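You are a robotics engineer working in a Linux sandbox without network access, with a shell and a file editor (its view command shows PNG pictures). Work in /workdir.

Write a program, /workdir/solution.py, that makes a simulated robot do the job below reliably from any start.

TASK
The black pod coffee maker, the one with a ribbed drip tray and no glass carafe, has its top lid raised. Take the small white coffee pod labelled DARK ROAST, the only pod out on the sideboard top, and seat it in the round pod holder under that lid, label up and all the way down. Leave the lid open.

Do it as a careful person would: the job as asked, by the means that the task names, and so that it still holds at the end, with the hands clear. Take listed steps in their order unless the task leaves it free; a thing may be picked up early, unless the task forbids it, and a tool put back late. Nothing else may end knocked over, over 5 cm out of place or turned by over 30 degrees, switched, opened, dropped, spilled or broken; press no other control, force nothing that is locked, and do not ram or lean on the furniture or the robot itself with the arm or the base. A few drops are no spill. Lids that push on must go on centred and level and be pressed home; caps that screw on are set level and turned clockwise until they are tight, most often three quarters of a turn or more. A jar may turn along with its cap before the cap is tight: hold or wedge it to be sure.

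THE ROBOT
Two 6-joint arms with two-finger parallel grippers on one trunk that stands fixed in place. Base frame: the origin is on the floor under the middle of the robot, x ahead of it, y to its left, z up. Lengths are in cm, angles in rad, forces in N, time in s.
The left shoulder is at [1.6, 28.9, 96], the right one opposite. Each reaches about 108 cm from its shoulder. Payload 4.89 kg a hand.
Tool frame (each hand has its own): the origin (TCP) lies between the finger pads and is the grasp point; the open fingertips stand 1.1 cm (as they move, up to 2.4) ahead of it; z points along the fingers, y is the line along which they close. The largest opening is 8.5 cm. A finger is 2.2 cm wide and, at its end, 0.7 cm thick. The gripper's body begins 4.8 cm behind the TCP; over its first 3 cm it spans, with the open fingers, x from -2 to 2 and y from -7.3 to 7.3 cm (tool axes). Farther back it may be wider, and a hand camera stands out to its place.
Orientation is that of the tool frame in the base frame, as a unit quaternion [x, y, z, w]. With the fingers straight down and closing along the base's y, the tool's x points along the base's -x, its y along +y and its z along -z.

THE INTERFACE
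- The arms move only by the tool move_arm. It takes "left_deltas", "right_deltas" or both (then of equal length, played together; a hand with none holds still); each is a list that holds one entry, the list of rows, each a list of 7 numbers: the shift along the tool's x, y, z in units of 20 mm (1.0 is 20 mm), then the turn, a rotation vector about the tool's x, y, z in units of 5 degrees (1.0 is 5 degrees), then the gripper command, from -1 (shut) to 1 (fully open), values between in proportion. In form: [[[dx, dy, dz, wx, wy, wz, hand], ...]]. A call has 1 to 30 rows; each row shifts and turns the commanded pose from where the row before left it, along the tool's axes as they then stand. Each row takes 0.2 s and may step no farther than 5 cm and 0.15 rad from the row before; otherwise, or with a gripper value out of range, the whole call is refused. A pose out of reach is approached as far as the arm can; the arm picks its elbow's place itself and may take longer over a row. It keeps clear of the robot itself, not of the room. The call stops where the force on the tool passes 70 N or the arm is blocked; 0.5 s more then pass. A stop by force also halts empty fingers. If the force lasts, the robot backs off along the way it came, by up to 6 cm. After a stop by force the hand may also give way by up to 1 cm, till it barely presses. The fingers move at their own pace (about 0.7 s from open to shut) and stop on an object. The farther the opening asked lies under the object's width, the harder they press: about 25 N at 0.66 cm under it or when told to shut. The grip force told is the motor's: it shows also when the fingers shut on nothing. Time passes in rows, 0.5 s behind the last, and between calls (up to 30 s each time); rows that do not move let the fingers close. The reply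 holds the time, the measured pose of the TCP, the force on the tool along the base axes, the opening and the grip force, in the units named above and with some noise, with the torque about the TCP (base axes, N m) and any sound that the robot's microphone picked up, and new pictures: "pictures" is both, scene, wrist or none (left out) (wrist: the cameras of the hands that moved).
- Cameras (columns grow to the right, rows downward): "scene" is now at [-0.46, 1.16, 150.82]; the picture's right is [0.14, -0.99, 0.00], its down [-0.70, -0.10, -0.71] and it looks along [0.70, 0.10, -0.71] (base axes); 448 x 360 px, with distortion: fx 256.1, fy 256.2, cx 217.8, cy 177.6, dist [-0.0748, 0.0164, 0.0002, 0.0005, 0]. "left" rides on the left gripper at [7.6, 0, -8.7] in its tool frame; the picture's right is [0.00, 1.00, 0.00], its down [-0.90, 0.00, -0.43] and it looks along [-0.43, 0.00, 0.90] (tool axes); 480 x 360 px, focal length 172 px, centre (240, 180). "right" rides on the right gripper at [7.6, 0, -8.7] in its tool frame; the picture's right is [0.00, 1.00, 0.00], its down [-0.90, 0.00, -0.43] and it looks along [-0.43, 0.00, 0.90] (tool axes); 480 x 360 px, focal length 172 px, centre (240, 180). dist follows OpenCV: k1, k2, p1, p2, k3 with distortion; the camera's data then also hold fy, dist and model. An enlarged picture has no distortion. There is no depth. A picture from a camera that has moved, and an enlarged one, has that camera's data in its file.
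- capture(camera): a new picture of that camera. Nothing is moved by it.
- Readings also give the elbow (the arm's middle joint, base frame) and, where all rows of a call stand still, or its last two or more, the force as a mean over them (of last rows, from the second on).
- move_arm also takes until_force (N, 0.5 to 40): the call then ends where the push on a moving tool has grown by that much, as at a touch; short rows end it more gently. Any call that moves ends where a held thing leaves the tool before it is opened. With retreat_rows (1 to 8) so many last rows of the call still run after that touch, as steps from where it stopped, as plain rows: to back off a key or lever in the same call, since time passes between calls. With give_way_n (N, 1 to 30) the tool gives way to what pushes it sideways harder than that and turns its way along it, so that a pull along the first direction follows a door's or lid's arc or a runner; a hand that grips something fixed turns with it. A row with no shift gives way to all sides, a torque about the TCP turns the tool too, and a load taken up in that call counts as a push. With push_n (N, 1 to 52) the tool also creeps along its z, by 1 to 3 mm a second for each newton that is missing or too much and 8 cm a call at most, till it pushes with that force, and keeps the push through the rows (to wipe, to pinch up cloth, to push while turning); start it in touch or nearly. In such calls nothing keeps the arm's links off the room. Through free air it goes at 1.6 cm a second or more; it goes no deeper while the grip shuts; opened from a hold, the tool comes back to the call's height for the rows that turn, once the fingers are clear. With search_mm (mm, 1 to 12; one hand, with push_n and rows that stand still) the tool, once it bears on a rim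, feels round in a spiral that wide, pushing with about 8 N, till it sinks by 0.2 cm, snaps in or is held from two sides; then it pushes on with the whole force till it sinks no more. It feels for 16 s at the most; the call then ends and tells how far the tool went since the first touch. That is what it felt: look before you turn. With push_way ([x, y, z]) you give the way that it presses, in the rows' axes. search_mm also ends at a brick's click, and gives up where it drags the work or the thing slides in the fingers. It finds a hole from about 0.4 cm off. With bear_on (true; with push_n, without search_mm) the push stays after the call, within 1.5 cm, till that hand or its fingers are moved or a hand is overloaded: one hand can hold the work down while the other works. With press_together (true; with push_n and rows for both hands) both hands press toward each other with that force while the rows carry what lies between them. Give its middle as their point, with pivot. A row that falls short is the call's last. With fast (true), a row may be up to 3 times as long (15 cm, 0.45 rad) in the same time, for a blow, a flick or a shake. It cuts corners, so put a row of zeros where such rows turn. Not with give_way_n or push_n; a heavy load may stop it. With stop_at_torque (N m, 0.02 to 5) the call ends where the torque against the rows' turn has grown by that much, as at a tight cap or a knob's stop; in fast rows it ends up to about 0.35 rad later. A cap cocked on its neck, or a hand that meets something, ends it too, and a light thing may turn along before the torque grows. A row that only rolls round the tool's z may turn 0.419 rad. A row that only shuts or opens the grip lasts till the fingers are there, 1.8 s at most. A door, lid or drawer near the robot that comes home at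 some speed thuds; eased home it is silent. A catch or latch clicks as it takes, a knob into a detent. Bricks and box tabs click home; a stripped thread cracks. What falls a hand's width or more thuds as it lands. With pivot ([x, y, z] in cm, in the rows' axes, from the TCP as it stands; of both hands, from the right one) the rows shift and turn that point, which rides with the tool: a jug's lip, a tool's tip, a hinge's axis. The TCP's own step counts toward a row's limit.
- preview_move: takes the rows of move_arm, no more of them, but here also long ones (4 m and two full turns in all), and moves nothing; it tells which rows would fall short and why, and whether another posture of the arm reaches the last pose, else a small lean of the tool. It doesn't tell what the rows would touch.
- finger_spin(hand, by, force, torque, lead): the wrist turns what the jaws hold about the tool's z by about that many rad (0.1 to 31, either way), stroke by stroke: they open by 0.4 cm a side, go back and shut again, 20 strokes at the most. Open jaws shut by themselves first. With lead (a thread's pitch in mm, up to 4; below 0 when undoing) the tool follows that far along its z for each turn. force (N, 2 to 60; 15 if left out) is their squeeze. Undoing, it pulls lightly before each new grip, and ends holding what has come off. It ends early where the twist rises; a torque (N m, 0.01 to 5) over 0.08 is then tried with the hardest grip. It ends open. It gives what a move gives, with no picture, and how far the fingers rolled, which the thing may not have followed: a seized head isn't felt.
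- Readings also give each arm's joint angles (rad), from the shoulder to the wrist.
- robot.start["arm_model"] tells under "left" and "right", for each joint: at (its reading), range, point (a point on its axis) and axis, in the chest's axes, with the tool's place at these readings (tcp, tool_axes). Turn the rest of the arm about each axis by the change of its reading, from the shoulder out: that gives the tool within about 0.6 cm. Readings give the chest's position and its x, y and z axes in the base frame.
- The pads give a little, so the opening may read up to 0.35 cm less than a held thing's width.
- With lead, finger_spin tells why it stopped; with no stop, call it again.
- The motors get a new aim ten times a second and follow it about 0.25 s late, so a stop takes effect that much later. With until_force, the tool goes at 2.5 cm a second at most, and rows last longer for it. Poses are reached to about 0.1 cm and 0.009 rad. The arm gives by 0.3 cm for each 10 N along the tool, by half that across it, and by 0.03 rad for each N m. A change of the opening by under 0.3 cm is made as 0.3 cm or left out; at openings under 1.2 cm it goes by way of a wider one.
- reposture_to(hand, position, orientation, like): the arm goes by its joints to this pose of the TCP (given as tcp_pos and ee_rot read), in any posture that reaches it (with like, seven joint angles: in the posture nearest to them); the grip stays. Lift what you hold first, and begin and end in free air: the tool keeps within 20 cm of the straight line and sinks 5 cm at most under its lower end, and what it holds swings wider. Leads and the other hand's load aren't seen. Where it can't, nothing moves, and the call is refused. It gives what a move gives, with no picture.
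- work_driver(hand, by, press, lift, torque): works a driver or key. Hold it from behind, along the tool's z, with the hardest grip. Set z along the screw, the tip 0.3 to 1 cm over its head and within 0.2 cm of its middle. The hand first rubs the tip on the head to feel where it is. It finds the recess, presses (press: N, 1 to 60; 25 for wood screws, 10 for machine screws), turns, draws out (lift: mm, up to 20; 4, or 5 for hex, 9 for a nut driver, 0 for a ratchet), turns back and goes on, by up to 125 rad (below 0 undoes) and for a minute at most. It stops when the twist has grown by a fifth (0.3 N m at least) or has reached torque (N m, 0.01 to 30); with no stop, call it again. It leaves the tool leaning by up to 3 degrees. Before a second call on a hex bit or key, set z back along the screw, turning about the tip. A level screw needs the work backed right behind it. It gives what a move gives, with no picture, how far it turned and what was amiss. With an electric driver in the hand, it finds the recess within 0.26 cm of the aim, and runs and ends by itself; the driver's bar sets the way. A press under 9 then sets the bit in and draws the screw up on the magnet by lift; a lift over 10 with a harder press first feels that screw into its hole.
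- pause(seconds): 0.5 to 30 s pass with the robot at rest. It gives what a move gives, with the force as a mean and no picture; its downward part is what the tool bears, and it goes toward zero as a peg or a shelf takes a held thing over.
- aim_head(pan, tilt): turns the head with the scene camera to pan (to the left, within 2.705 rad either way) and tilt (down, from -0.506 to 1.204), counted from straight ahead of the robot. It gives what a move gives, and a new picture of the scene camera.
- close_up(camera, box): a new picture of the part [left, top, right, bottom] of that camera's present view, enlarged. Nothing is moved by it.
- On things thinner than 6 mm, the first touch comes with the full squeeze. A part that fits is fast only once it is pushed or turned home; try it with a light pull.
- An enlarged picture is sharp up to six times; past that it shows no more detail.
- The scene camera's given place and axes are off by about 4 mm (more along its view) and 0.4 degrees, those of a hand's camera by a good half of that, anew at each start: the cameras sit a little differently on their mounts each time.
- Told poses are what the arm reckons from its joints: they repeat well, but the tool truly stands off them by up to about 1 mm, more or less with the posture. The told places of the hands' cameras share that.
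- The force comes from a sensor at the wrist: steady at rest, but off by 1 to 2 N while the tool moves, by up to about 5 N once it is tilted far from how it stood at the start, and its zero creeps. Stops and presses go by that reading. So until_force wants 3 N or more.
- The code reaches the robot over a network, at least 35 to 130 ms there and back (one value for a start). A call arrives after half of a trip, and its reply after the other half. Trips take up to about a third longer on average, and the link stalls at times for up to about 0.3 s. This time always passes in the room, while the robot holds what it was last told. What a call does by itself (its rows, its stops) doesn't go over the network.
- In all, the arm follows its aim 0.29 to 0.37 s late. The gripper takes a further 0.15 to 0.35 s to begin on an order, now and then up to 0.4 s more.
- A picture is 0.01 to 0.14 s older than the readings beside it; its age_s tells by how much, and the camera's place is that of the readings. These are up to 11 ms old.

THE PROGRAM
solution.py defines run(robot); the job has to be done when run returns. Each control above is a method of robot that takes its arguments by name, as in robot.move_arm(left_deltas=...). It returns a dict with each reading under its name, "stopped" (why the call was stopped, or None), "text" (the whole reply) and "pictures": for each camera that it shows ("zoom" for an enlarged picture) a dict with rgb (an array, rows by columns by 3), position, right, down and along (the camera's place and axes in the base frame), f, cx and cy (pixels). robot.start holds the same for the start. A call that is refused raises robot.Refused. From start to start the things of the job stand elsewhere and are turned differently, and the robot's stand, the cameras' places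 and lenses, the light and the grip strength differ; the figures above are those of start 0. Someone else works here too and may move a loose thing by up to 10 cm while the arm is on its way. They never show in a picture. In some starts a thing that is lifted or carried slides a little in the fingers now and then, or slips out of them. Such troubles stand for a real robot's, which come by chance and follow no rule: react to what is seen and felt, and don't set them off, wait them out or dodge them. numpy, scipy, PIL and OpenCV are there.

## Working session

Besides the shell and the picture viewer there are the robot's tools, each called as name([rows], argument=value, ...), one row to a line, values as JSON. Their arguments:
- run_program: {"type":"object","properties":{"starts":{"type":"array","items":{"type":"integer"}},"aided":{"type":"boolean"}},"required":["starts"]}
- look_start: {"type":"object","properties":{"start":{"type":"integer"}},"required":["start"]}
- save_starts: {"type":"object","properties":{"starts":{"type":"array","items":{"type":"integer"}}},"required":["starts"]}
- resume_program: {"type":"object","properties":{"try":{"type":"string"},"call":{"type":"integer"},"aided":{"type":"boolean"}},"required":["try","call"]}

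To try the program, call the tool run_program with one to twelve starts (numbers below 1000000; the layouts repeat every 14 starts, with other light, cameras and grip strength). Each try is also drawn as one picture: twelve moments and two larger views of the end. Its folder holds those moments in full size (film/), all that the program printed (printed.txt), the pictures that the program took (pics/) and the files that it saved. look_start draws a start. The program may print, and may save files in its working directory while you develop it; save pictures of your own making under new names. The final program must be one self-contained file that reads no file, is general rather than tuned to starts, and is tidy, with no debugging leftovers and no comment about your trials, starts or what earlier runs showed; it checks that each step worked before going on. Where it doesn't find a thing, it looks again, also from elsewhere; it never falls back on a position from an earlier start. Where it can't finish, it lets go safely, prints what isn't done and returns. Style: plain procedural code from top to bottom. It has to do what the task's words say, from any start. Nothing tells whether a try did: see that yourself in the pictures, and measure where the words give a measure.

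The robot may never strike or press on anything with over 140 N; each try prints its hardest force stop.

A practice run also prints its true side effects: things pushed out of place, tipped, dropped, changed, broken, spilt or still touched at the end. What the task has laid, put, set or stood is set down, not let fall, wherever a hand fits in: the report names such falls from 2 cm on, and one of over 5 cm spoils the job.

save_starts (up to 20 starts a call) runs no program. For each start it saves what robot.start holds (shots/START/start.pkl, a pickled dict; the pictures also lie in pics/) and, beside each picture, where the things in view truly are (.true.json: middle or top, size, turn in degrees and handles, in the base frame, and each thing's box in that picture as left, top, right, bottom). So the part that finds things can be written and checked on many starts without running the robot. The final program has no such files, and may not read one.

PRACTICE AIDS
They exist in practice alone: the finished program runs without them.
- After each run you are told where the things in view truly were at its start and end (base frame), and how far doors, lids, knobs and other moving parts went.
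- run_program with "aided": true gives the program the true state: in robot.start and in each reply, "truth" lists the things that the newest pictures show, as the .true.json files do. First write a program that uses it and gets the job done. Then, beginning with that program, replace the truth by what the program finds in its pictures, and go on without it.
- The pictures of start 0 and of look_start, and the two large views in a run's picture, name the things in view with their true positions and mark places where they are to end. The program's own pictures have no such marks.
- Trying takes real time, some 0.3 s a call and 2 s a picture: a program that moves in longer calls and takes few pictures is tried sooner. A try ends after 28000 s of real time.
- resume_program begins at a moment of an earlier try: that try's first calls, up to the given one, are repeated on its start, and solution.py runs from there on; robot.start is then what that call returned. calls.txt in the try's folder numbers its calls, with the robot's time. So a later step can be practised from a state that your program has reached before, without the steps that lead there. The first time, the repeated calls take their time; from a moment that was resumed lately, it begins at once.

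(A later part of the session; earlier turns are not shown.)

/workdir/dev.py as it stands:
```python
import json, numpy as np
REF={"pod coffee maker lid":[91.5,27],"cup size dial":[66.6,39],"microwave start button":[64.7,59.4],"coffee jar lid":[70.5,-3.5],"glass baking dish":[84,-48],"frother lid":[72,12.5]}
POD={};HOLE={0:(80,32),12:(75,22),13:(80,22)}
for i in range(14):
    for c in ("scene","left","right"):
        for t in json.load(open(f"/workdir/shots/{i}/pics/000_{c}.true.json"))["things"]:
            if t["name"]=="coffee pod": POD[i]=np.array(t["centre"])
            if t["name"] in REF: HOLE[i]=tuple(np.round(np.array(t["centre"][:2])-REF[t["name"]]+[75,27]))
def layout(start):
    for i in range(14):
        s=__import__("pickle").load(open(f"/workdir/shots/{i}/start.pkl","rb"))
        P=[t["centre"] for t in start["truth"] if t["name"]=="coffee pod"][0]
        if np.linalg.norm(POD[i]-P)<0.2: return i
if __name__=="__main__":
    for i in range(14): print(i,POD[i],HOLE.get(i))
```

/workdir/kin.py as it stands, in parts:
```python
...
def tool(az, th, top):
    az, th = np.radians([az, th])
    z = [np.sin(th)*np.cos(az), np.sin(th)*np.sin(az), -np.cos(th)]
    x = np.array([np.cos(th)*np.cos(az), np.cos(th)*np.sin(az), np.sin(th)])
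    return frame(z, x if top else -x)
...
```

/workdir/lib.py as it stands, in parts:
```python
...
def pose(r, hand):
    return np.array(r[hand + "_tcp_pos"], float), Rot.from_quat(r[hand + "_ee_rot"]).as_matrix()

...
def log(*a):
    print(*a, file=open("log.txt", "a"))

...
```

View /workdir/tmp/a.png

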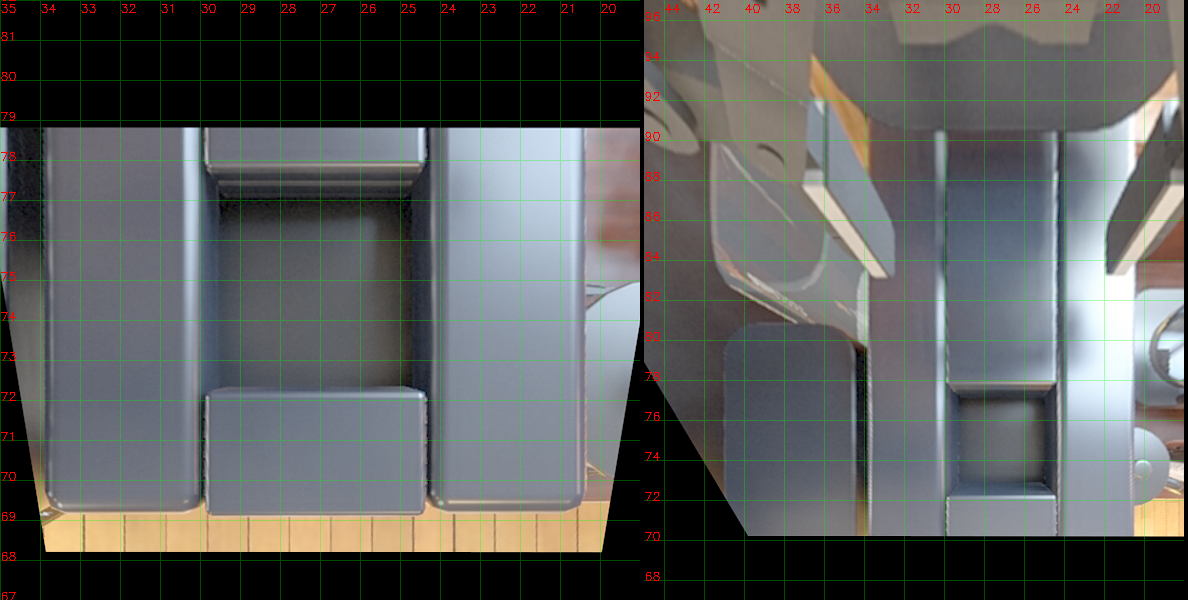

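View /workdir/tmp/b.png

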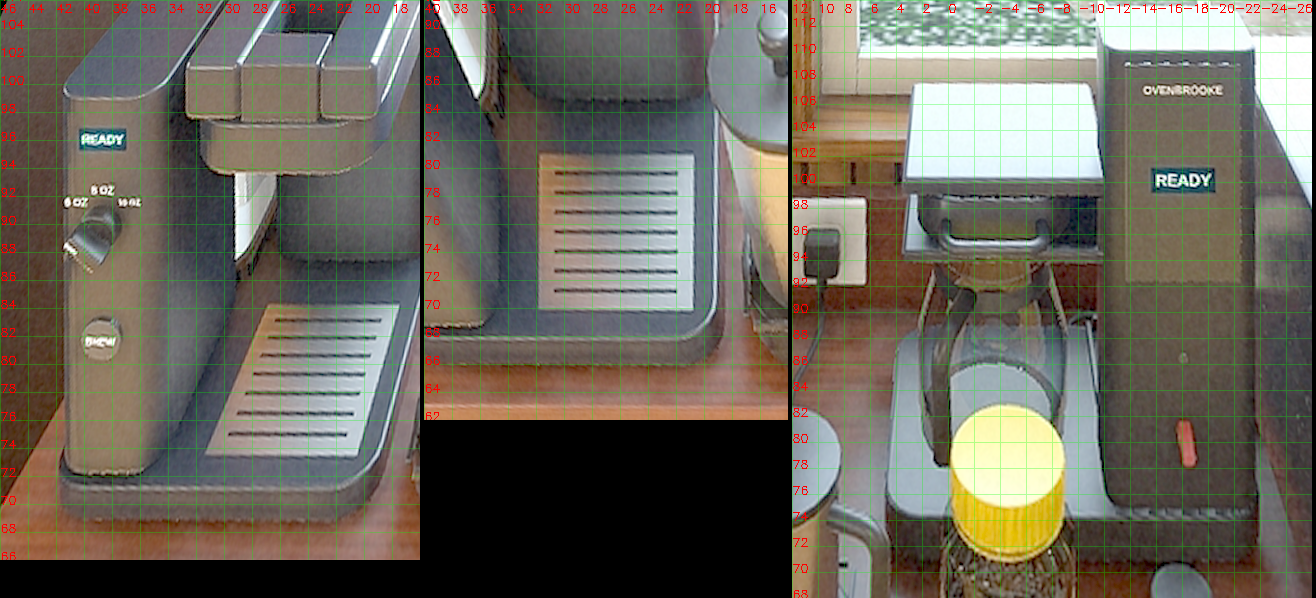

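```bash
cd /workdir; cat > plan.py <<'EOF'
import numpy as np
from scipy.spatial.transform import Rotation
UP = np.array([0.0, 0.0, 1.0])
SHOULDER = np.array([6.0, -42.0, 96.0])
UPPER_ARM, FOREARM, WRIST_SIDE, WRIST_BACK, HAND_LENGTH = 42.5, 39.2, 12.7, 10.0, 24.2

def unit(v):
    return v / np.linalg.norm(v, axis=-1, keepdims=True)

def tool_axes(heading, lean):
    return Rotation.from_euler("ZY", [heading, 180.0 - lean], degrees=True).as_matrix()

def chain(a, b, n, radius):
    return np.column_stack([np.linspace(a, b, n), np.full(n, radius)])

def hand_spheres(gap):
    h, tip = gap / 2, 2.4 - 1.3 * (gap / 8.5) ** 2.6
    finger = [chain([x, h + 0.35, tip - 0.3], [x, h + 0.35, tip - 3.5], 6, 0.4) for x in (-0.8, 0, 0.8)]
    finger.append(chain([0, h + 0.65, tip - 1.2], [0, h + 0.65, tip - 4.2], 5, 0.8))
    for x in (-1, 1):
        finger.append(chain([0.7 * x, h + 0.7, tip - 4.9], [0.7 * x, h + 2.4, tip - 5.0], 3, 0.8))
        finger.append(chain([0.7 * x, h + 2.4, tip - 5.0], [0.7 * x, 5.2 + 0.3 * h, -8.4], 6, 0.85))
        finger.append(chain([1.3 * x, h + 0.7, tip - 4.9], [1.3 * x, 1.3, -8.0], 6, 0.75))
    finger = np.vstack(finger)
    return np.vstack([finger, finger * [1, -1, 1, 1],
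                      chain([0, -2.6, -8.6], [0, 2.6, -8.6], 3, 2.2),
                      chain([0, 0, -12.2], [0, 0, -21.0], 6, 4.1),
                      chain([4.5, 0, -12.0], [6.5, 0, -11.0], 2, 0.9),
                      [[8.1, 0, -10.3, 2.0]]])

def arm_spheres(p, R):
    """p (n,3), R (n,3,3)"""
    z = R[..., 2]
    wrist = p - HAND_LENGTH * z
    d = wrist - SHOULDER
    swing = np.arctan2(d[:, 1], d[:, 0]) - np.arcsin(np.minimum(1, WRIST_SIDE / np.hypot(d[:, 0], d[:, 1])))
    out = np.column_stack([np.cos(swing), np.sin(swing), 0 * swing])
    side = np.cross(UP, out)
    ahead = unit(np.cross(z, side))
    knuckle = wrist - WRIST_BACK * ahead
    cuff = knuckle - WRIST_SIDE * side
    span = np.linalg.norm(cuff - SHOULDER, axis=1)
    bend = np.arccos(np.clip((span ** 2 - UPPER_ARM ** 2 - FOREARM ** 2) / (2 * UPPER_ARM * FOREARM), -1, 1))
    rise = np.arctan2(cuff[:, 2] - SHOULDER[2], np.sum((cuff - SHOULDER) * out, axis=1))
    rise += np.arctan2(FOREARM * np.sin(bend), UPPER_ARM + FOREARM * np.cos(bend))
    elbow = SHOULDER + UPPER_ARM * (np.cos(rise)[:, None] * out + np.sin(rise)[:, None] * UP)
    pitch = np.pi / 2 - rise + bend + np.arctan2(ahead[:, 2], np.sum(ahead * out, axis=1))
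    roll = np.arccos(np.clip(-np.sum(R[..., 0] * ahead, axis=1), -1, 1))
    within = (bend > 0.2) & (bend < 2.65) & (pitch < 4.65) & (roll < 2.9) & (np.abs(np.sum(z * side, axis=1)) < 0.9)
    links = [(wrist + 3 * z, wrist - 3 * z, 3), (wrist, knuckle - 3 * ahead, 5), (knuckle, cuff - 3 * side, 6), (cuff, elbow, 10)]
    return np.concatenate([np.linspace(a, b, n, axis=1) for a, b, n in links], axis=1), within

def distance(points, solids):
    best = np.full(points.shape[:-1], np.inf)
    for centre, axes, half in solids:
        q = np.abs((points - centre) @ axes)
        if len(half) == 2:
            q = np.stack([np.hypot(q[..., 0], q[..., 1]), q[..., 2]], axis=-1)
        q = q - half
        best = np.minimum(best, np.linalg.norm(np.maximum(q, 0), axis=-1) + np.minimum(q.max(axis=-1), 0))
    return best

def clearance(p, R, spheres, solids):
    hand = p[:, None] + spheres[:, :3] @ R.transpose(0, 2, 1)
    arm, within = arm_spheres(p, R)
    room = np.minimum((distance(hand, solids) - spheres[:, 3]).min(axis=1), distance(arm, solids).min(axis=1) - 5.0)
    return np.where(within, room, -np.inf)

def box(lo, hi):
    lo, hi = np.array(lo, float), np.array(hi, float)
    return (lo + hi) / 2, np.eye(3), (hi - lo) / 2
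def cyl(x, y, r, z0, z1):
    return np.array([x, y, (z0 + z1) / 2]), np.eye(3), np.array([r, (z1 - z0) / 2])
REF = [box([64.3, -150, 0], [106, 46, 70]), box([71, -70.5, 70], [104, -26, 101.5]), box([66.5, -58.2, 98.2], [71, -30.2, 99.6]), box([69, -70, 76], [71, -62, 100]),
       box([80.3, -23.2, 70], [100, 6, 110]), box([79.2,-18.2,78.5],[81,-16.8,82.5]), cyl(69, -15, 2.2, 70, 80.1), cyl(70.5, -3.5, 4.5, 70, 88.1), cyl(72, 12, 6, 70, 88.5), box([75,-61,101],[93,-35,105])]
def grip_point(lean):
    a = np.radians(lean)
    return np.stack([-0.9 * np.sin(a), 0 * a, 1.9 - 2.2 * np.cos(a)], axis=-1)
EOF
cat > t2.py <<'EOF'
from plan import *
import kin, time
print(np.abs(tool_axes(30,57)-kin.tool(30,57,False)).max())
p=np.array([[62,-41,75.]]);R=tool_axes(20,55)[None]; a,w=arm_spheres(p,R); print(a[0,[1,3,14,-1]].round(1),w)
Hd,Ln=np.meshgrid(np.arange(-120,91,5.),[0,8,16,24,32,40,48,57]); Hd=Hd.ravel();Ln=Ln.ravel()
R=np.array([tool_axes(h,l) for h,l in zip(Hd,Ln)])
S=hand_spheres(6.0); print(len(S))
def ev(P):
    G=np.array([*P,74.3])-np.einsum('nij,nj->ni',R,grip_point(Ln))
    c=np.min([clearance(G-d*R[...,2],R,S,REF) for d in (0,1.5,3,4.5,6)],axis=0)
    return c
for nm,P in [(0,(68.5,-35.1)),(2,(69.9,-22.7)),(3,(66.8,-25.3)),(6,(70.9,-21.6)),(7,(70.5,-23.4)),(9,(71.7,-23.4)),(11,(72.9,-22)),('2m',(76.4,-19.2))]:
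    c=ev(P); print(nm,P,' '.join(f'L{l:.0f}:{c[Ln==l].max():.1f}@{Hd[Ln==l][c[Ln==l].argmax()]:.0f}' for l in np.unique(Ln)))
print('      '+' '.join(f'{y:9.1f}' for y in np.arange(-10,-24,-1.9)))
for x in np.arange(77.5,66,-1.5):
    row=[]
    for y in np.arange(-10,-24,-1.9):
        if distance(np.array([x,y,74.3]),REF[1:])<2.55: row.append('        -'); continue
        c=ev((x,y)); row.append(f'{c.max():4.1f}/{c[Ln==57].max():4.1f}')
    print(x,' ',' '.join(row))
EOF
time python3 t2.py
```

```text
1.1102230246251565e-16
[[ 43.4 -47.8  88.9]
 [ 43.4 -47.8  88.9]
 [ 30.9 -55.5  82. ]
 [ 36.4 -58.5 120.7]] [ True]
118
0 (68.5, -35.1) L0:-5.0@-85 L8:-3.5@0 L16:-0.1@0 L24:1.0@0 L32:1.0@0 L40:1.1@0 L48:1.2@0 L57:1.3@0
2 (69.9, -22.7) L0:-1.5@-120 L8:1.1@-55 L16:0.8@-60 L24:0.1@-70 L32:-0.3@10 L40:-0.3@10 L48:-0.2@0 L57:-0.1@0
3 (66.8, -25.3) L0:-0.7@-85 L8:1.7@-40 L16:1.9@-10 L24:1.9@-15 L32:1.9@-15 L40:2.0@-20 L48:2.0@-20 L57:2.1@-20
6 (70.9, -21.6) L0:-1.3@-120 L8:0.5@-40 L16:0.4@-60 L24:-0.2@-70 L32:-0.9@-70 L40:-0.6@15 L48:-0.2@15 L57:-0.2@10
7 (70.5, -23.4) L0:-2.4@-120 L8:0.3@-60 L16:1.2@-50 L24:0.5@-60 L32:-0.3@-70 L40:-0.6@-5 L48:-0.5@-10 L57:-0.4@-5
9 (71.7, -23.4) L0:-2.4@-120 L8:-0.1@-50 L16:0.6@-50 L24:0.7@-50 L32:-0.1@-65 L40:-1.2@-5 L48:-1.2@-5 L57:-1.1@0
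11 (72.9, -22) L0:-3.1@-120 L8:-0.6@-30 L16:0.3@-40 L24:0.3@-45 L32:-0.7@-55 L40:-1.4@5 L48:-1.1@10 L57:-0.8@10
2m (76.4, -19.2) L0:-5.0@-85 L8:-3.6@15 L16:-0.2@0 L24:0.5@-10 L32:-0.3@-20 L40:-1.5@-20 L48:-2.3@5 L57:-2.3@20
          -10.0     -11.9     -13.8     -15.7     -17.6     -19.5     -21.4     -23.3
77.5   -0.9/-2.5 -0.2/-2.7  0.0/-2.5  0.5/-2.4  0.7/-2.3  0.2/-2.3 -0.6/-2.3 -1.4/-2.1
76.0   -0.7/-2.6 -0.3/-2.7 -0.1/-2.6 -0.1/-2.5  0.2/-2.4  0.5/-2.1 -0.2/-2.1 -0.9/-2.2
74.5   -0.6/-2.8 -0.8/-2.1 -0.4/-1.7 -0.2/-1.7  0.1/-1.9  0.5/-2.0 -0.1/-1.9 -0.8/-1.7
73.0           - -0.4/-1.2         -         - -0.4/-0.9 -0.1/-1.4  0.6/-1.1 -0.3/-1.6
71.5           -         -         -         -         - -0.3/-1.2  0.4/-0.2  0.8/-1.1
70.0           -         -         -         -         -         -  0.6/ 0.2  1.1/ 0.1
68.5           -         -         -         -         -         -  0.9/ 0.8  1.4/ 1.3
67.0   -0.1/-0.6         -         -         -         -  1.6/ 1.6  1.8/ 1.8  2.1/ 2.1
real	0m8.056s
user	0m7.218s
sys	0m0.993s
```

```bash
cd /workdir; cat > t2.py <<'EOF'
from plan import *
def cands(heads,leans,rolls,flips):
    g=np.array([(h,l,r,f) for h in heads for l in leans for r in rolls for f in flips])
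    R=(Rotation.from_euler('ZXY',np.column_stack([g[:,0],g[:,2],180-g[:,1]]),degrees=True)).as_matrix()
    return g,R
def ev(P,g,R,gap,raise_,detail=False):
    S=hand_spheres(gap)
    gp=grip_point(g[:,1]); gp[:,2]+=raise_
    G=np.array([*P,74.3])-np.einsum('nij,nj->ni',R,gp)
    c=clearance(G,R,S,REF); top=np.argsort(-c)[:60]
    c2=np.min([clearance(G[top]-d*R[top][...,2],R[top],S,REF) for d in (0,1,2,3,4.5)],axis=0)
    k=top[c2.argmax()]
    s=f'{c2.max():4.1f}@{g[k][:3].astype(int).tolist()}'
    if detail:
        hand=G[k]+S[:,:3]@R[k].T; arm,_=arm_spheres(G[k][None],R[k][None])
        for i,o in enumerate(REF):
            dh=distance(hand,[o])-S[:,3]; da=distance(arm[0],[o])-5
            if dh.min()<c2.max()+0.5: s+=f' o{i}:h{S[dh.argmin(),:3].round(0).astype(int).tolist()}'
            if da.min()<c2.max()+0.5: s+=f' o{i}:a{da.argmin()}'
    return c2.max(),s
A=cands(np.arange(-140,91,5.),np.arange(-8,45,4.),[0],[0])
B=cands(np.arange(-140,91,7.5),np.arange(-8,45,4.),[-10,-5,0,5,10],[0])
for P in [(71.7,-23.4),(72.9,-22),(76.4,-19.2),(74.5,-15),(74.5,-12),(74.5,-23.3),(76,-21.4),(77.5,-23.3),(72.5,-18.5)]:
    print(P, ev(P,*A,6.0,0,True)[1],'|',ev(P,*A,5.7,0.9)[1],'|',ev(P,*B,5.7,0.9,True)[1])
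EOF
time python3 t2.py
```

```text
(71.7, -23.4)  0.7@[-50, 24, 0] o1:h[-1, -3, 2] o6:h[0, 3, -9] |  0.9@[-50, 20, 0] |  1.1@[-57, 16, 10] o1:h[-1, -3, 2] o6:h[8, 0, -10]
(72.9, -22)  0.4@[-40, 20, 0] o1:h[-1, -3, 2] o6:h[0, 3, -9] |  0.8@[-45, 20, 0] |  1.2@[-57, 12, 10] o1:h[-1, -4, -3] o6:h[8, 0, -10]
(76.4, -19.2)  0.5@[-10, 24, 0] o1:h[-1, -6, -8] o6:h[0, 3, -9] |  0.5@[-10, 24, 0] |  0.8@[-5, 20, -5] o1:h[-1, -6, -8] o2:a13 o6:h[1, 2, -7]
(74.5, -15) -0.1@[0, 16, 0] o6:h[1, 2, -7] o7:h[1, 6, -8] |  0.1@[0, 16, 0] |  0.3@[-12, 12, 10] o2:a13 o6:h[1, -2, -6]
(74.5, -12) -0.6@[40, 20, 0] o6:h[1, 2, -7] o7:h[-1, 5, -3] | -0.4@[40, 20, 0] | -0.2@[55, 12, -10] o2:a13 o6:h[1, 2, -6] o7:h[-1, 5, -3]
(74.5, -23.3) -0.6@[-65, 36, 0] o6:h[8, 0, -10] o7:a0 | -0.3@[-50, 36, 0] |  0.3@[-72, 16, 10] o1:h[-1, -3, 2] o2:a13 o5:h[1, 6, -7] o6:h[8, 0, -10]
(76, -21.4) -0.2@[-30, 32, 0] o1:h[-1, -5, -3] o6:h[8, 0, -10] |  0.2@[-30, 32, 0] |  0.2@[-27, 32, -5] o1:h[-1, -5, -3] o6:h[0, 3, -9]
(77.5, -23.3) -1.4@[-55, 40, 0] o4:h[-1, 5, -3] o5:h[-1, 6, -5] o6:h[8, 0, -10] | -1.0@[-35, 44, 0] | -0.9@[-27, 44, -10] o1:h[-1, -5, -3] o6:h[0, 0, -12]
(72.5, -18.5) -0.3@[-35, 12, 0] o2:a13 o6:h[1, 2, -6] | -0.2@[-45, 16, 0] |  0.8@[-50, 4, 10] o2:a13 o6:h[1, 2, -6]
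real	0m3.744s
user	0m3.760s
sys	0m0.188s
```

```bash
cd /workdir; cat >> plan.py <<'EOF'

POD_RADIUS, POD_HEIGHT = 2.5, 4.4
SEAT_LEAN = 57.0
def pod_spheres(top, axis):
    a = np.linspace(0, 2 * np.pi, 12, endpoint=False)
    u = unit(np.cross(axis, [0.3, 1.0, 0.1])); ring = np.outer(np.cos(a), u) + np.outer(np.sin(a), np.cross(axis, u))
    return np.column_stack([np.vstack([top + 2.2 * ring - 0.2 * axis, top + 1.6 * ring - 4.1 * axis]), np.full(24, 0.3)])

def between(a, b, step=1.0):
    turn = Rotation.from_matrix(a[1].T @ b[1]).as_rotvec()
    n = 1 + int(max(np.linalg.norm(b[0] - a[0]) / step, np.linalg.norm(turn) * 32 / step))
    t = np.linspace(0, 1, n + 1)[:, None]
    return a[0] + t * (b[0] - a[0]), a[1] @ Rotation.from_rotvec(t * turn).as_matrix()

def route(start, goal, spheres, solids, margin=1.5):
    def room(a, b, step):
        return clearance(*between(a, b, step), spheres, solids)
    def exits(end):
        here = room(end, end, 1.0)[0]
        shifts = [np.array([-back, 0.0, up]) for back in (0, 4, 9, 16) for up in (0, 3, 7, 12, 20, 28)]
        shifts += [-d * end[1][:, 2] for d in (5, 10, 16)]
        out = []
        for s in shifts:
            via = (end[0] + s, end[1]); c = room(end, via, 0.8)
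            if c.min() >= min(here, margin) - 0.15 and np.isfinite(c.min()):
                out.append((via, np.linalg.norm(s), c[-1]))
        return out
    A, B = exits(start), exits(goal)
    pairs = sorted(((a, b) for a in A for b in B), key=lambda ab: ab[0][1] + ab[1][1] + np.linalg.norm(ab[0][0][0] - ab[1][0][0]))
    for need in (margin, 0.6, 0.2):
        for a, b in pairs:
            if min(a[2], b[2]) >= need and room(a[0], b[0], 4.0).min() >= need and room(a[0], b[0], 1.0).min() >= need:
                return [a[0], b[0], goal]
    return None

def grips(top, headings, leans, rolls, gap, shallow, solids):
    angles = np.array([(h, r, l) for h in headings for r in rolls for l in leans], float)
    R = Rotation.from_euler("ZXY", angles * [1, 1, -1] + [0, 0, 180], degrees=True).as_matrix()
    hold = grip_point(angles[:, 2]) + [0, 0, shallow]
    p = top - 0.1 * UP - np.einsum("nij,nj->ni", R, hold)
    S = hand_spheres(gap)
    best = np.argsort(-clearance(p, R, S, solids))[:40]
    room = np.min([clearance(p[best] - d * R[best][..., 2], R[best], S, solids) for d in (0, 1, 2, 3, 4.5, 6)], axis=0)
    merit = np.minimum(room, 1.5) - 0.002 * np.abs(angles[best, 0]) - 0.015 * np.abs(angles[best, 1])
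    k = np.argmax(merit)
    return {"pose": (p[best[k]], R[best[k]]), "gap": gap, "room": room[k], "angles": angles[best[k]]}

def seating_grip(top, solids):
    return grips(top, np.arange(-45, 46, 2.5), [SEAT_LEAN], [0], 6.4, 0.0, solids)

def fetching_grip(top, solids):
    return grips(top, np.arange(-105, 76, 5), np.arange(0, 49, 4), [-10, -5, 0, 5, 10], 5.8, 0.6, solids)
EOF
cat > solution.py <<'EOF'
import sys, time; sys.path.insert(0, "/workdir")
from lib import log, project, pose
from plan import *
import dev, pickle, cv2
def run(robot):
    job = {"now": robot.start, "n": 0}
    H = np.array(list(dev.HOLE[dev.layout(robot.start)]) + [101.4])
    solids = [(c + H - [75, 27, 101.4], a, h) for c, a, h in REF + [box([69.2, 20.2, 70], [96, 43, 101.4]), box([88, 20, 101], [95, 34, 125])]]
    def move(way, gap, hand="right", **kw):
        a = pose(job["now"], hand); rows = []
        for b in way:
            if np.linalg.norm(a[0]-b[0]) < 1e-6 and np.allclose(a[1], b[1]): continue
            p, R = between(a, b, 4.4)
            for i in range(len(p) - 1):
                rows.append([*(R[i].T @ (p[i+1] - p[i]) / 2), *(Rotation.from_matrix(R[i].T @ R[i+1]).as_rotvec(degrees=True) / 5), gap / 4.25 - 1])
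            a = b
        rows = np.array(rows + [[0]*6 + [gap / 4.25 - 1]]).tolist()
        for i in range(0, len(rows), 30):
            job["now"] = robot.move_arm(**{hand + "_deltas": [rows[i:i+30]]}, **kw)
            if job["now"]["stopped"]: break
        r = job["now"]
        log("move", len(rows), a[0].round(1), "err", (pose(r, hand)[0] - a[0]).round(2), r[hand + "_contact_force"], r[hand + "_finger_gap"], r["time_s"], r["stopped"])
    def travel(goal, gap, spheres=None, **kw):
        t = time.time()
        way = route(pose(job["now"], "right"), goal, hand_spheres(max(gap, 5)) if spheres is None else spheres, solids)
        log("route", way and [w[0].round(0).tolist() for w in way], round(time.time() - t, 1))
        move(way, gap, **kw)
    def keep(tag, r, cam):
        t = [t for t in r["truth"] if t["name"] == "coffee pod"][0]
        pic = dict(r["pictures"][cam], pod=t, H=H, tcp=pose(job["now"], "right"), gap=job["now"]["right_finger_gap"])
        job["n"] += 1
        pickle.dump(pic, open(f"d{job['n']:02d}_{tag}.pkl", "wb"))
        log(tag, t["centre"], t["tilt"])
        return np.array(t["centre"]) + 2.2 * UP
    def look(tag): return keep(tag, robot.capture(camera="right"), "right")
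    D = tool_axes(0, 0)
    move([(np.array([30., 45, 120]), D)], 8.5, "left")
    move([(np.array([28., -48, 120]), D)], 8.5)
    r = robot.aim_head(pan=0.0, tilt=0.68); sc = r["pictures"]["scene"]; keep("scene", r, "scene")
    for a in (-0.42, 0, 0.42):
        u, v, w = sc["cx"] + a * sc["f"], sc["cy"], 0.33 * sc["f"]
        top = keep("tile", robot.close_up(camera="scene", box=[int(u - w), int(v - 0.8 * w), int(u + w), int(v + 0.8 * w)]), "zoom")
    robot.aim_head(pan=0.0, tilt=-0.5)
    R2 = tool_axes(45, SEAT_LEAN); out = unit(np.array([1., 1, 0]))
    for back, up in ((5, 14), (1.5, 8.5)):
        travel((H - back * out + up * UP, R2), 8.5); look("holder")
    for dy, hd in ((10, -15), (-4, 0)):
        travel((np.array([H[0] - 17, top[1] + dy, 92]), tool_axes(hd, 12)), 8.5); top = look("over")
    for attempt in range(6):
        g = seating_grip(top, solids); direct = g["room"] >= 0.5
        if not direct: g = fetching_grip(top, solids)
        log("grip", direct, g["angles"], round(g["room"], 2), (top - H + [75, 27, 0]).round(1))
        p, R = g["pose"]; seen = top
        for d in (6, 3, 0):
            if d == 6: travel((p - d * R[:, 2], R), g["gap"])
            else: move([(p - d * R[:, 2], R)], g["gap"], until_force=6)
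            stopped = job["now"]["stopped"]
            top = look(f"near{d}")
            if np.linalg.norm(top - seen) > 0.3 or stopped: break
        else:
            move([], 0)
            top = look("held")
            p, R = pose(job["now"], "right")
            load = np.vstack([hand_spheres(5.0), pod_spheres(R.T @ (top - p), R.T @ UP)])
            hold = R.T @ (top - p)
            move([(p + 1.2 * UP, R)], 0)
            if direct: break
            spot = H - [75, 27, 101.4] + [67.5, -24.5, 74.4]
            travel((spot + 1.2 * UP - R @ hold, R), 0, load); top = look("held")
            p, R = pose(job["now"], "right")
            move([(p - (top[2] - 74.3) * UP, R)], 0, until_force=4)
            move([], g["gap"])
            p, R = pose(job["now"], "right")
            move([(p - 6 * R[:, 2], R)], g["gap"]); top = look("near6")
            continue
        move([(p - 6 * R[:, 2], R)], g["gap"])
    travel((H + 6.4 * UP - R2 @ hold, R2), 0, load); top = look("hover")
    if job["now"]["right_finger_gap"] < 3: return
    p, R = pose(job["now"], "right"); log("hold", hold.round(1), (R.T @ (top - p)).round(1))
    move([(p + (H - top) * [1, 1, 0], R), (p + H - top + 0.2 * UP, R)], 0, until_force=4); look("low")
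    p, R = pose(job["now"], "right")
    move([(p + 0.15 * UP, R)], 0)
    move([], 5.6)
    move([(p + 3 * UP, R), (H - 1.5 * out + 8.5 * UP, R2)], 5.6); look("seated")
    travel((H - 5 * out + 14 * UP, R2), 8.5); look("seated")
    travel((np.array([35., -30, 115]), D), 8.5)
EOF
```

```text
(no output)
```

run_program(starts=[2,9,11,0], aided=true)

```text
start 2: the program ran to its end; ended at 69 s after 50 calls; force stops 0; side effects: none; picture: runs/014_start2/film.png
truly, at the start (base frame, cm): coffee pod middle [64.9, -22.7, 72.2], turned -169.0 degrees; microwave start button middle [59.7, 59.5, 120.8], slid to -0.0 (shut 0.0, open 0.2)
truly, at the end (base frame, cm): coffee pod middle [70.0, 27.0, 99.4], turned -126.0 degrees; microwave start button middle [59.7, 59.5, 120.8], slid to -0.0 (shut 0.0, open 0.2); cup size dial middle [61.6, 39.0, 91.0], turned to 0.0 degrees (shut 0.0, open 100.0); toaster oven door middle [66.7, -44.6, 86.9], turned to -0.0 degrees (shut 0.0, open 88.0)
truly, parts that move: microwave start button slides from 0 (shut) to 2 (open) mm: -0 at the start, -0 to -0 on the way, -0 at the end; cup size dial turns from 0 (shut) to 100 (open) degrees: 0 at the start, 0 to 0 on the way, 0 at the end; microwave stop button slides from 0 (shut) to 2 (open) mm: -0 at the start, -0 to -0 on the way, -0 at the end; pod coffee maker lid turns from 0 (shut) to 100 (open) degrees: 100 at the start, 100 to 100 on the way, 100 at the end; brew button slides from 0 (shut) to 2 (open) mm: -0 at the start, -0 to -0 on the way, -0 at the end; filter basket slides from 0 (shut) to 115 (open) mm: 0 at the start, 0 to 0 on the way, 0 at the end; brew switch turns from 0 (shut) to 50 (open) degrees: -0 at the start, -0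 to -0 on the way, -0 at the end; toaster oven door turns from 0 (shut) to 88 (open) degrees: -0 at the start, -0 to -0 on the way, -0 at the end

start 9: the program ran to its end; ended at 66 s after 50 calls; force stops 0; side effects: none; picture: runs/014_start9/film.png
truly, at the start (base frame, cm): coffee pod middle [71.7, -23.4, 72.2], turned 132.0 degrees; microwave start button middle [64.7, 59.5, 120.8], slid to -0.0 (shut 0.0, open 0.2); cup size dial middle [66.6, 39.0, 91.0], turned to 0.0 degrees (shut 0.0, open 100.0); microwave time dial middle [63.8, 61.7, 131.4], turned to 0.0 degrees (shut 0.0, open 330.0); microwave stop button middle [64.7, 63.9, 120.8], slid to -0.0 (shut 0.0, open 0.2); pod coffee maker lid middle [91.5, 27.0, 112.9], turned to 100.0 degrees (shut 0.0, open 100.0)
truly, at the end (base frame, cm): coffee pod middle [75.2, 27.1, 99.4], turned -180.0 degrees
truly, parts that move: microwave start button slides from 0 (shut) to 2 (open) mm: -0 at the start, -0 to -0 on the way, -0 at the end; cup size dial turns from 0 (shut) to 100 (open) degrees: 0 at the start, 0 to 0 on the way, 0 at the end; microwave time dial turns from 0 (shut) to 330 (open) degrees: 0 at the start, 0 to 0 on the way, 0 at the end; microwave stop button slides from 0 (shut) to 2 (open) mm: -0 at the start, -0 to -0 on the way, -0 at the end; pod coffee maker lid turns from 0 (shut) to 100 (open) degrees: 100 at the start, 100 to 100 on the way, 100 at the end; brew button slides from 0 (shut) to 2 (open) mm: -0 at the start, -0 to -0 on the way, -0 at the end; filter basket slides from 0 (shut) to 115 (open) mm: 0 at the start, 0 to 0 on the way, 0 at the end; brew switch turns from 0 (shut) to 50 (open) degrees: -0 at the start, -0 to -0 on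 the way, -0 at the end

start 11: the program crashed; ended at 66 s after 57 calls; force stops 0; side effects: none; picture: runs/014_start11/film.png
truly, at the start (base frame, cm): coffee pod middle [72.9, -22.0, 72.2], turned -171.0 degrees; microwave start button middle [64.7, 59.5, 120.8], slid to -0.0 (shut 0.0, open 0.2); microwave time dial middle [63.8, 61.7, 131.4], turned to 0.0 degrees (shut 0.0, open 330.0); cup size dial middle [66.6, 39.0, 91.0], turned to 0.0 degrees (shut 0.0, open 100.0); microwave stop button middle [64.7, 63.9, 120.8], slid to -0.0 (shut 0.0, open 0.2); coffee jar lid middle [70.5, -3.5, 86.6], turned -90.0 degrees; pod coffee maker lid middle [91.5, 27.0, 112.9], turned to 100.0 degrees (shut 0.0, open 100.0)
truly, at the end (base frame, cm): coffee pod middle [72.9, -22.0, 72.2], turned -171.0 degrees; spice jar cap middle [69.0, -15.0, 79.3], turned -90.0 degrees; brew switch middle [79.8, -17.5, 80.5], turned to -0.0 degrees (shut 0.0, open 50.0); spice jar middle [69.0, -15.0, 74.9], turned -90.0 degrees; instant coffee jar middle [70.5, -3.5, 78.9], turned -90.0 degrees; drip coffee maker middle [90.0, -9.0, 90.0], turned -90.0 degrees; coffee jar lid middle [70.5, -3.5, 86.6], turned -90.0 degrees; toaster oven door middle [71.7, -44.6, 86.9], turned to -0.0 degrees (shut 0.0, open 88.0); drip coffee maker water tank middle [94.5, -17.5, 91.0], turned -90.0 degrees; coffee carafe middle [87.4, -1.8, 81.7], turned -115.0 degrees; filter basket middle [88.2, -2.8, 94.6], slid to 0.0 (shut 0.0, open 11.5); frother jug middle [71.2, 10.3, 79.5], turned -110.0 degrees; drip coffee maker cord middle [103.0, -14.3, 71.3]; frother lid middle [72.0, 12.5, 86.6], turned -90.0 degrees; milk frother base middle [72.0, 12.5, 72.1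], turned -90.0 degrees; glass baking dish middle [84.0, -48.0, 103.0], turned -90.0 degrees
truly, parts that move: microwave start button slides from 0 (shut) to 2 (open) mm: -0 at the start, -0 to -0 on the way, -0 at the end; microwave time dial turns from 0 (shut) to 330 (open) degrees: 0 at the start, 0 to 0 on the way, 0 at the end; cup size dial turns from 0 (shut) to 100 (open) degrees: 0 at the start, 0 to 0 on the way, 0 at the end; microwave stop button slides from 0 (shut) to 2 (open) mm: -0 at the start, -0 to -0 on the way, -0 at the end; pod coffee maker lid turns from 0 (shut) to 100 (open) degrees: 100 at the start, 100 to 100 on the way, 100 at the end; brew button slides from 0 (shut) to 2 (open) mm: -0 at the start, -0 to -0 on the way, -0 at the end; filter basket slides from 0 (shut) to 115 (open) mm: 0 at the start, 0 to 0 on the way, 0 at the end; brew switch turns from 0 (shut) to 50 (open) degrees: -0 at the start, -0 to -0 on the way, -0 at the end
Traceback (most recent call last):
  File "solution.py", line 77, in run
    travel((H + 6.4 * UP - R2 @ hold, R2), 0, load); top = look("hover")
                                ^^^^
UnboundLocalError: cannot access local variable 'hold' where it is not associated with a value

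start 0: the program ran to its end; ended at 50 s after 35 calls; force stops 0; side effects: none; picture: runs/014_start0/film.png
truly, at the start (base frame, cm): coffee pod middle [73.5, -30.1, 72.2], turned 30.0 degrees
truly, at the end (base frame, cm): coffee pod middle [80.0, 32.1, 99.4], turned 73.0 degrees
truly, parts that move: microwave start button slides from 0 (shut) to 2 (open) mm: -0 at the start, -0 to -0 on the way, -0 at the end; cup size dial turns from 0 (shut) to 100 (open) degrees: 0 at the start, 0 to 0 on the way, 0 at the end; brew button slides from 0 (shut) to 2 (open) mm: -0 at the start, -0 to -0 on the way, -0 at the end; filter basket slides from 0 (shut) to 115 (open) mm: 0 at the start, 0 to 0 on the way, 0 at the end; pod coffee maker lid turns from 0 (shut) to 100 (open) degrees: 100 at the start, 100 to 100 on the way, 100 at the end; toaster oven door turns from 0 (shut) to 88 (open) degrees: -0 at the start, -0 to -0 on the way, -0 at the end; brew switch turns from 0 (shut) to 50 (open) degrees: -0 at the start, -0 to -0 on the way, -0 at the end; toaster oven temperature dial turns from 0 (shut) to 270 (open) degrees: 0 at the start, 0 to 0 on the way, 0 at the end
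```

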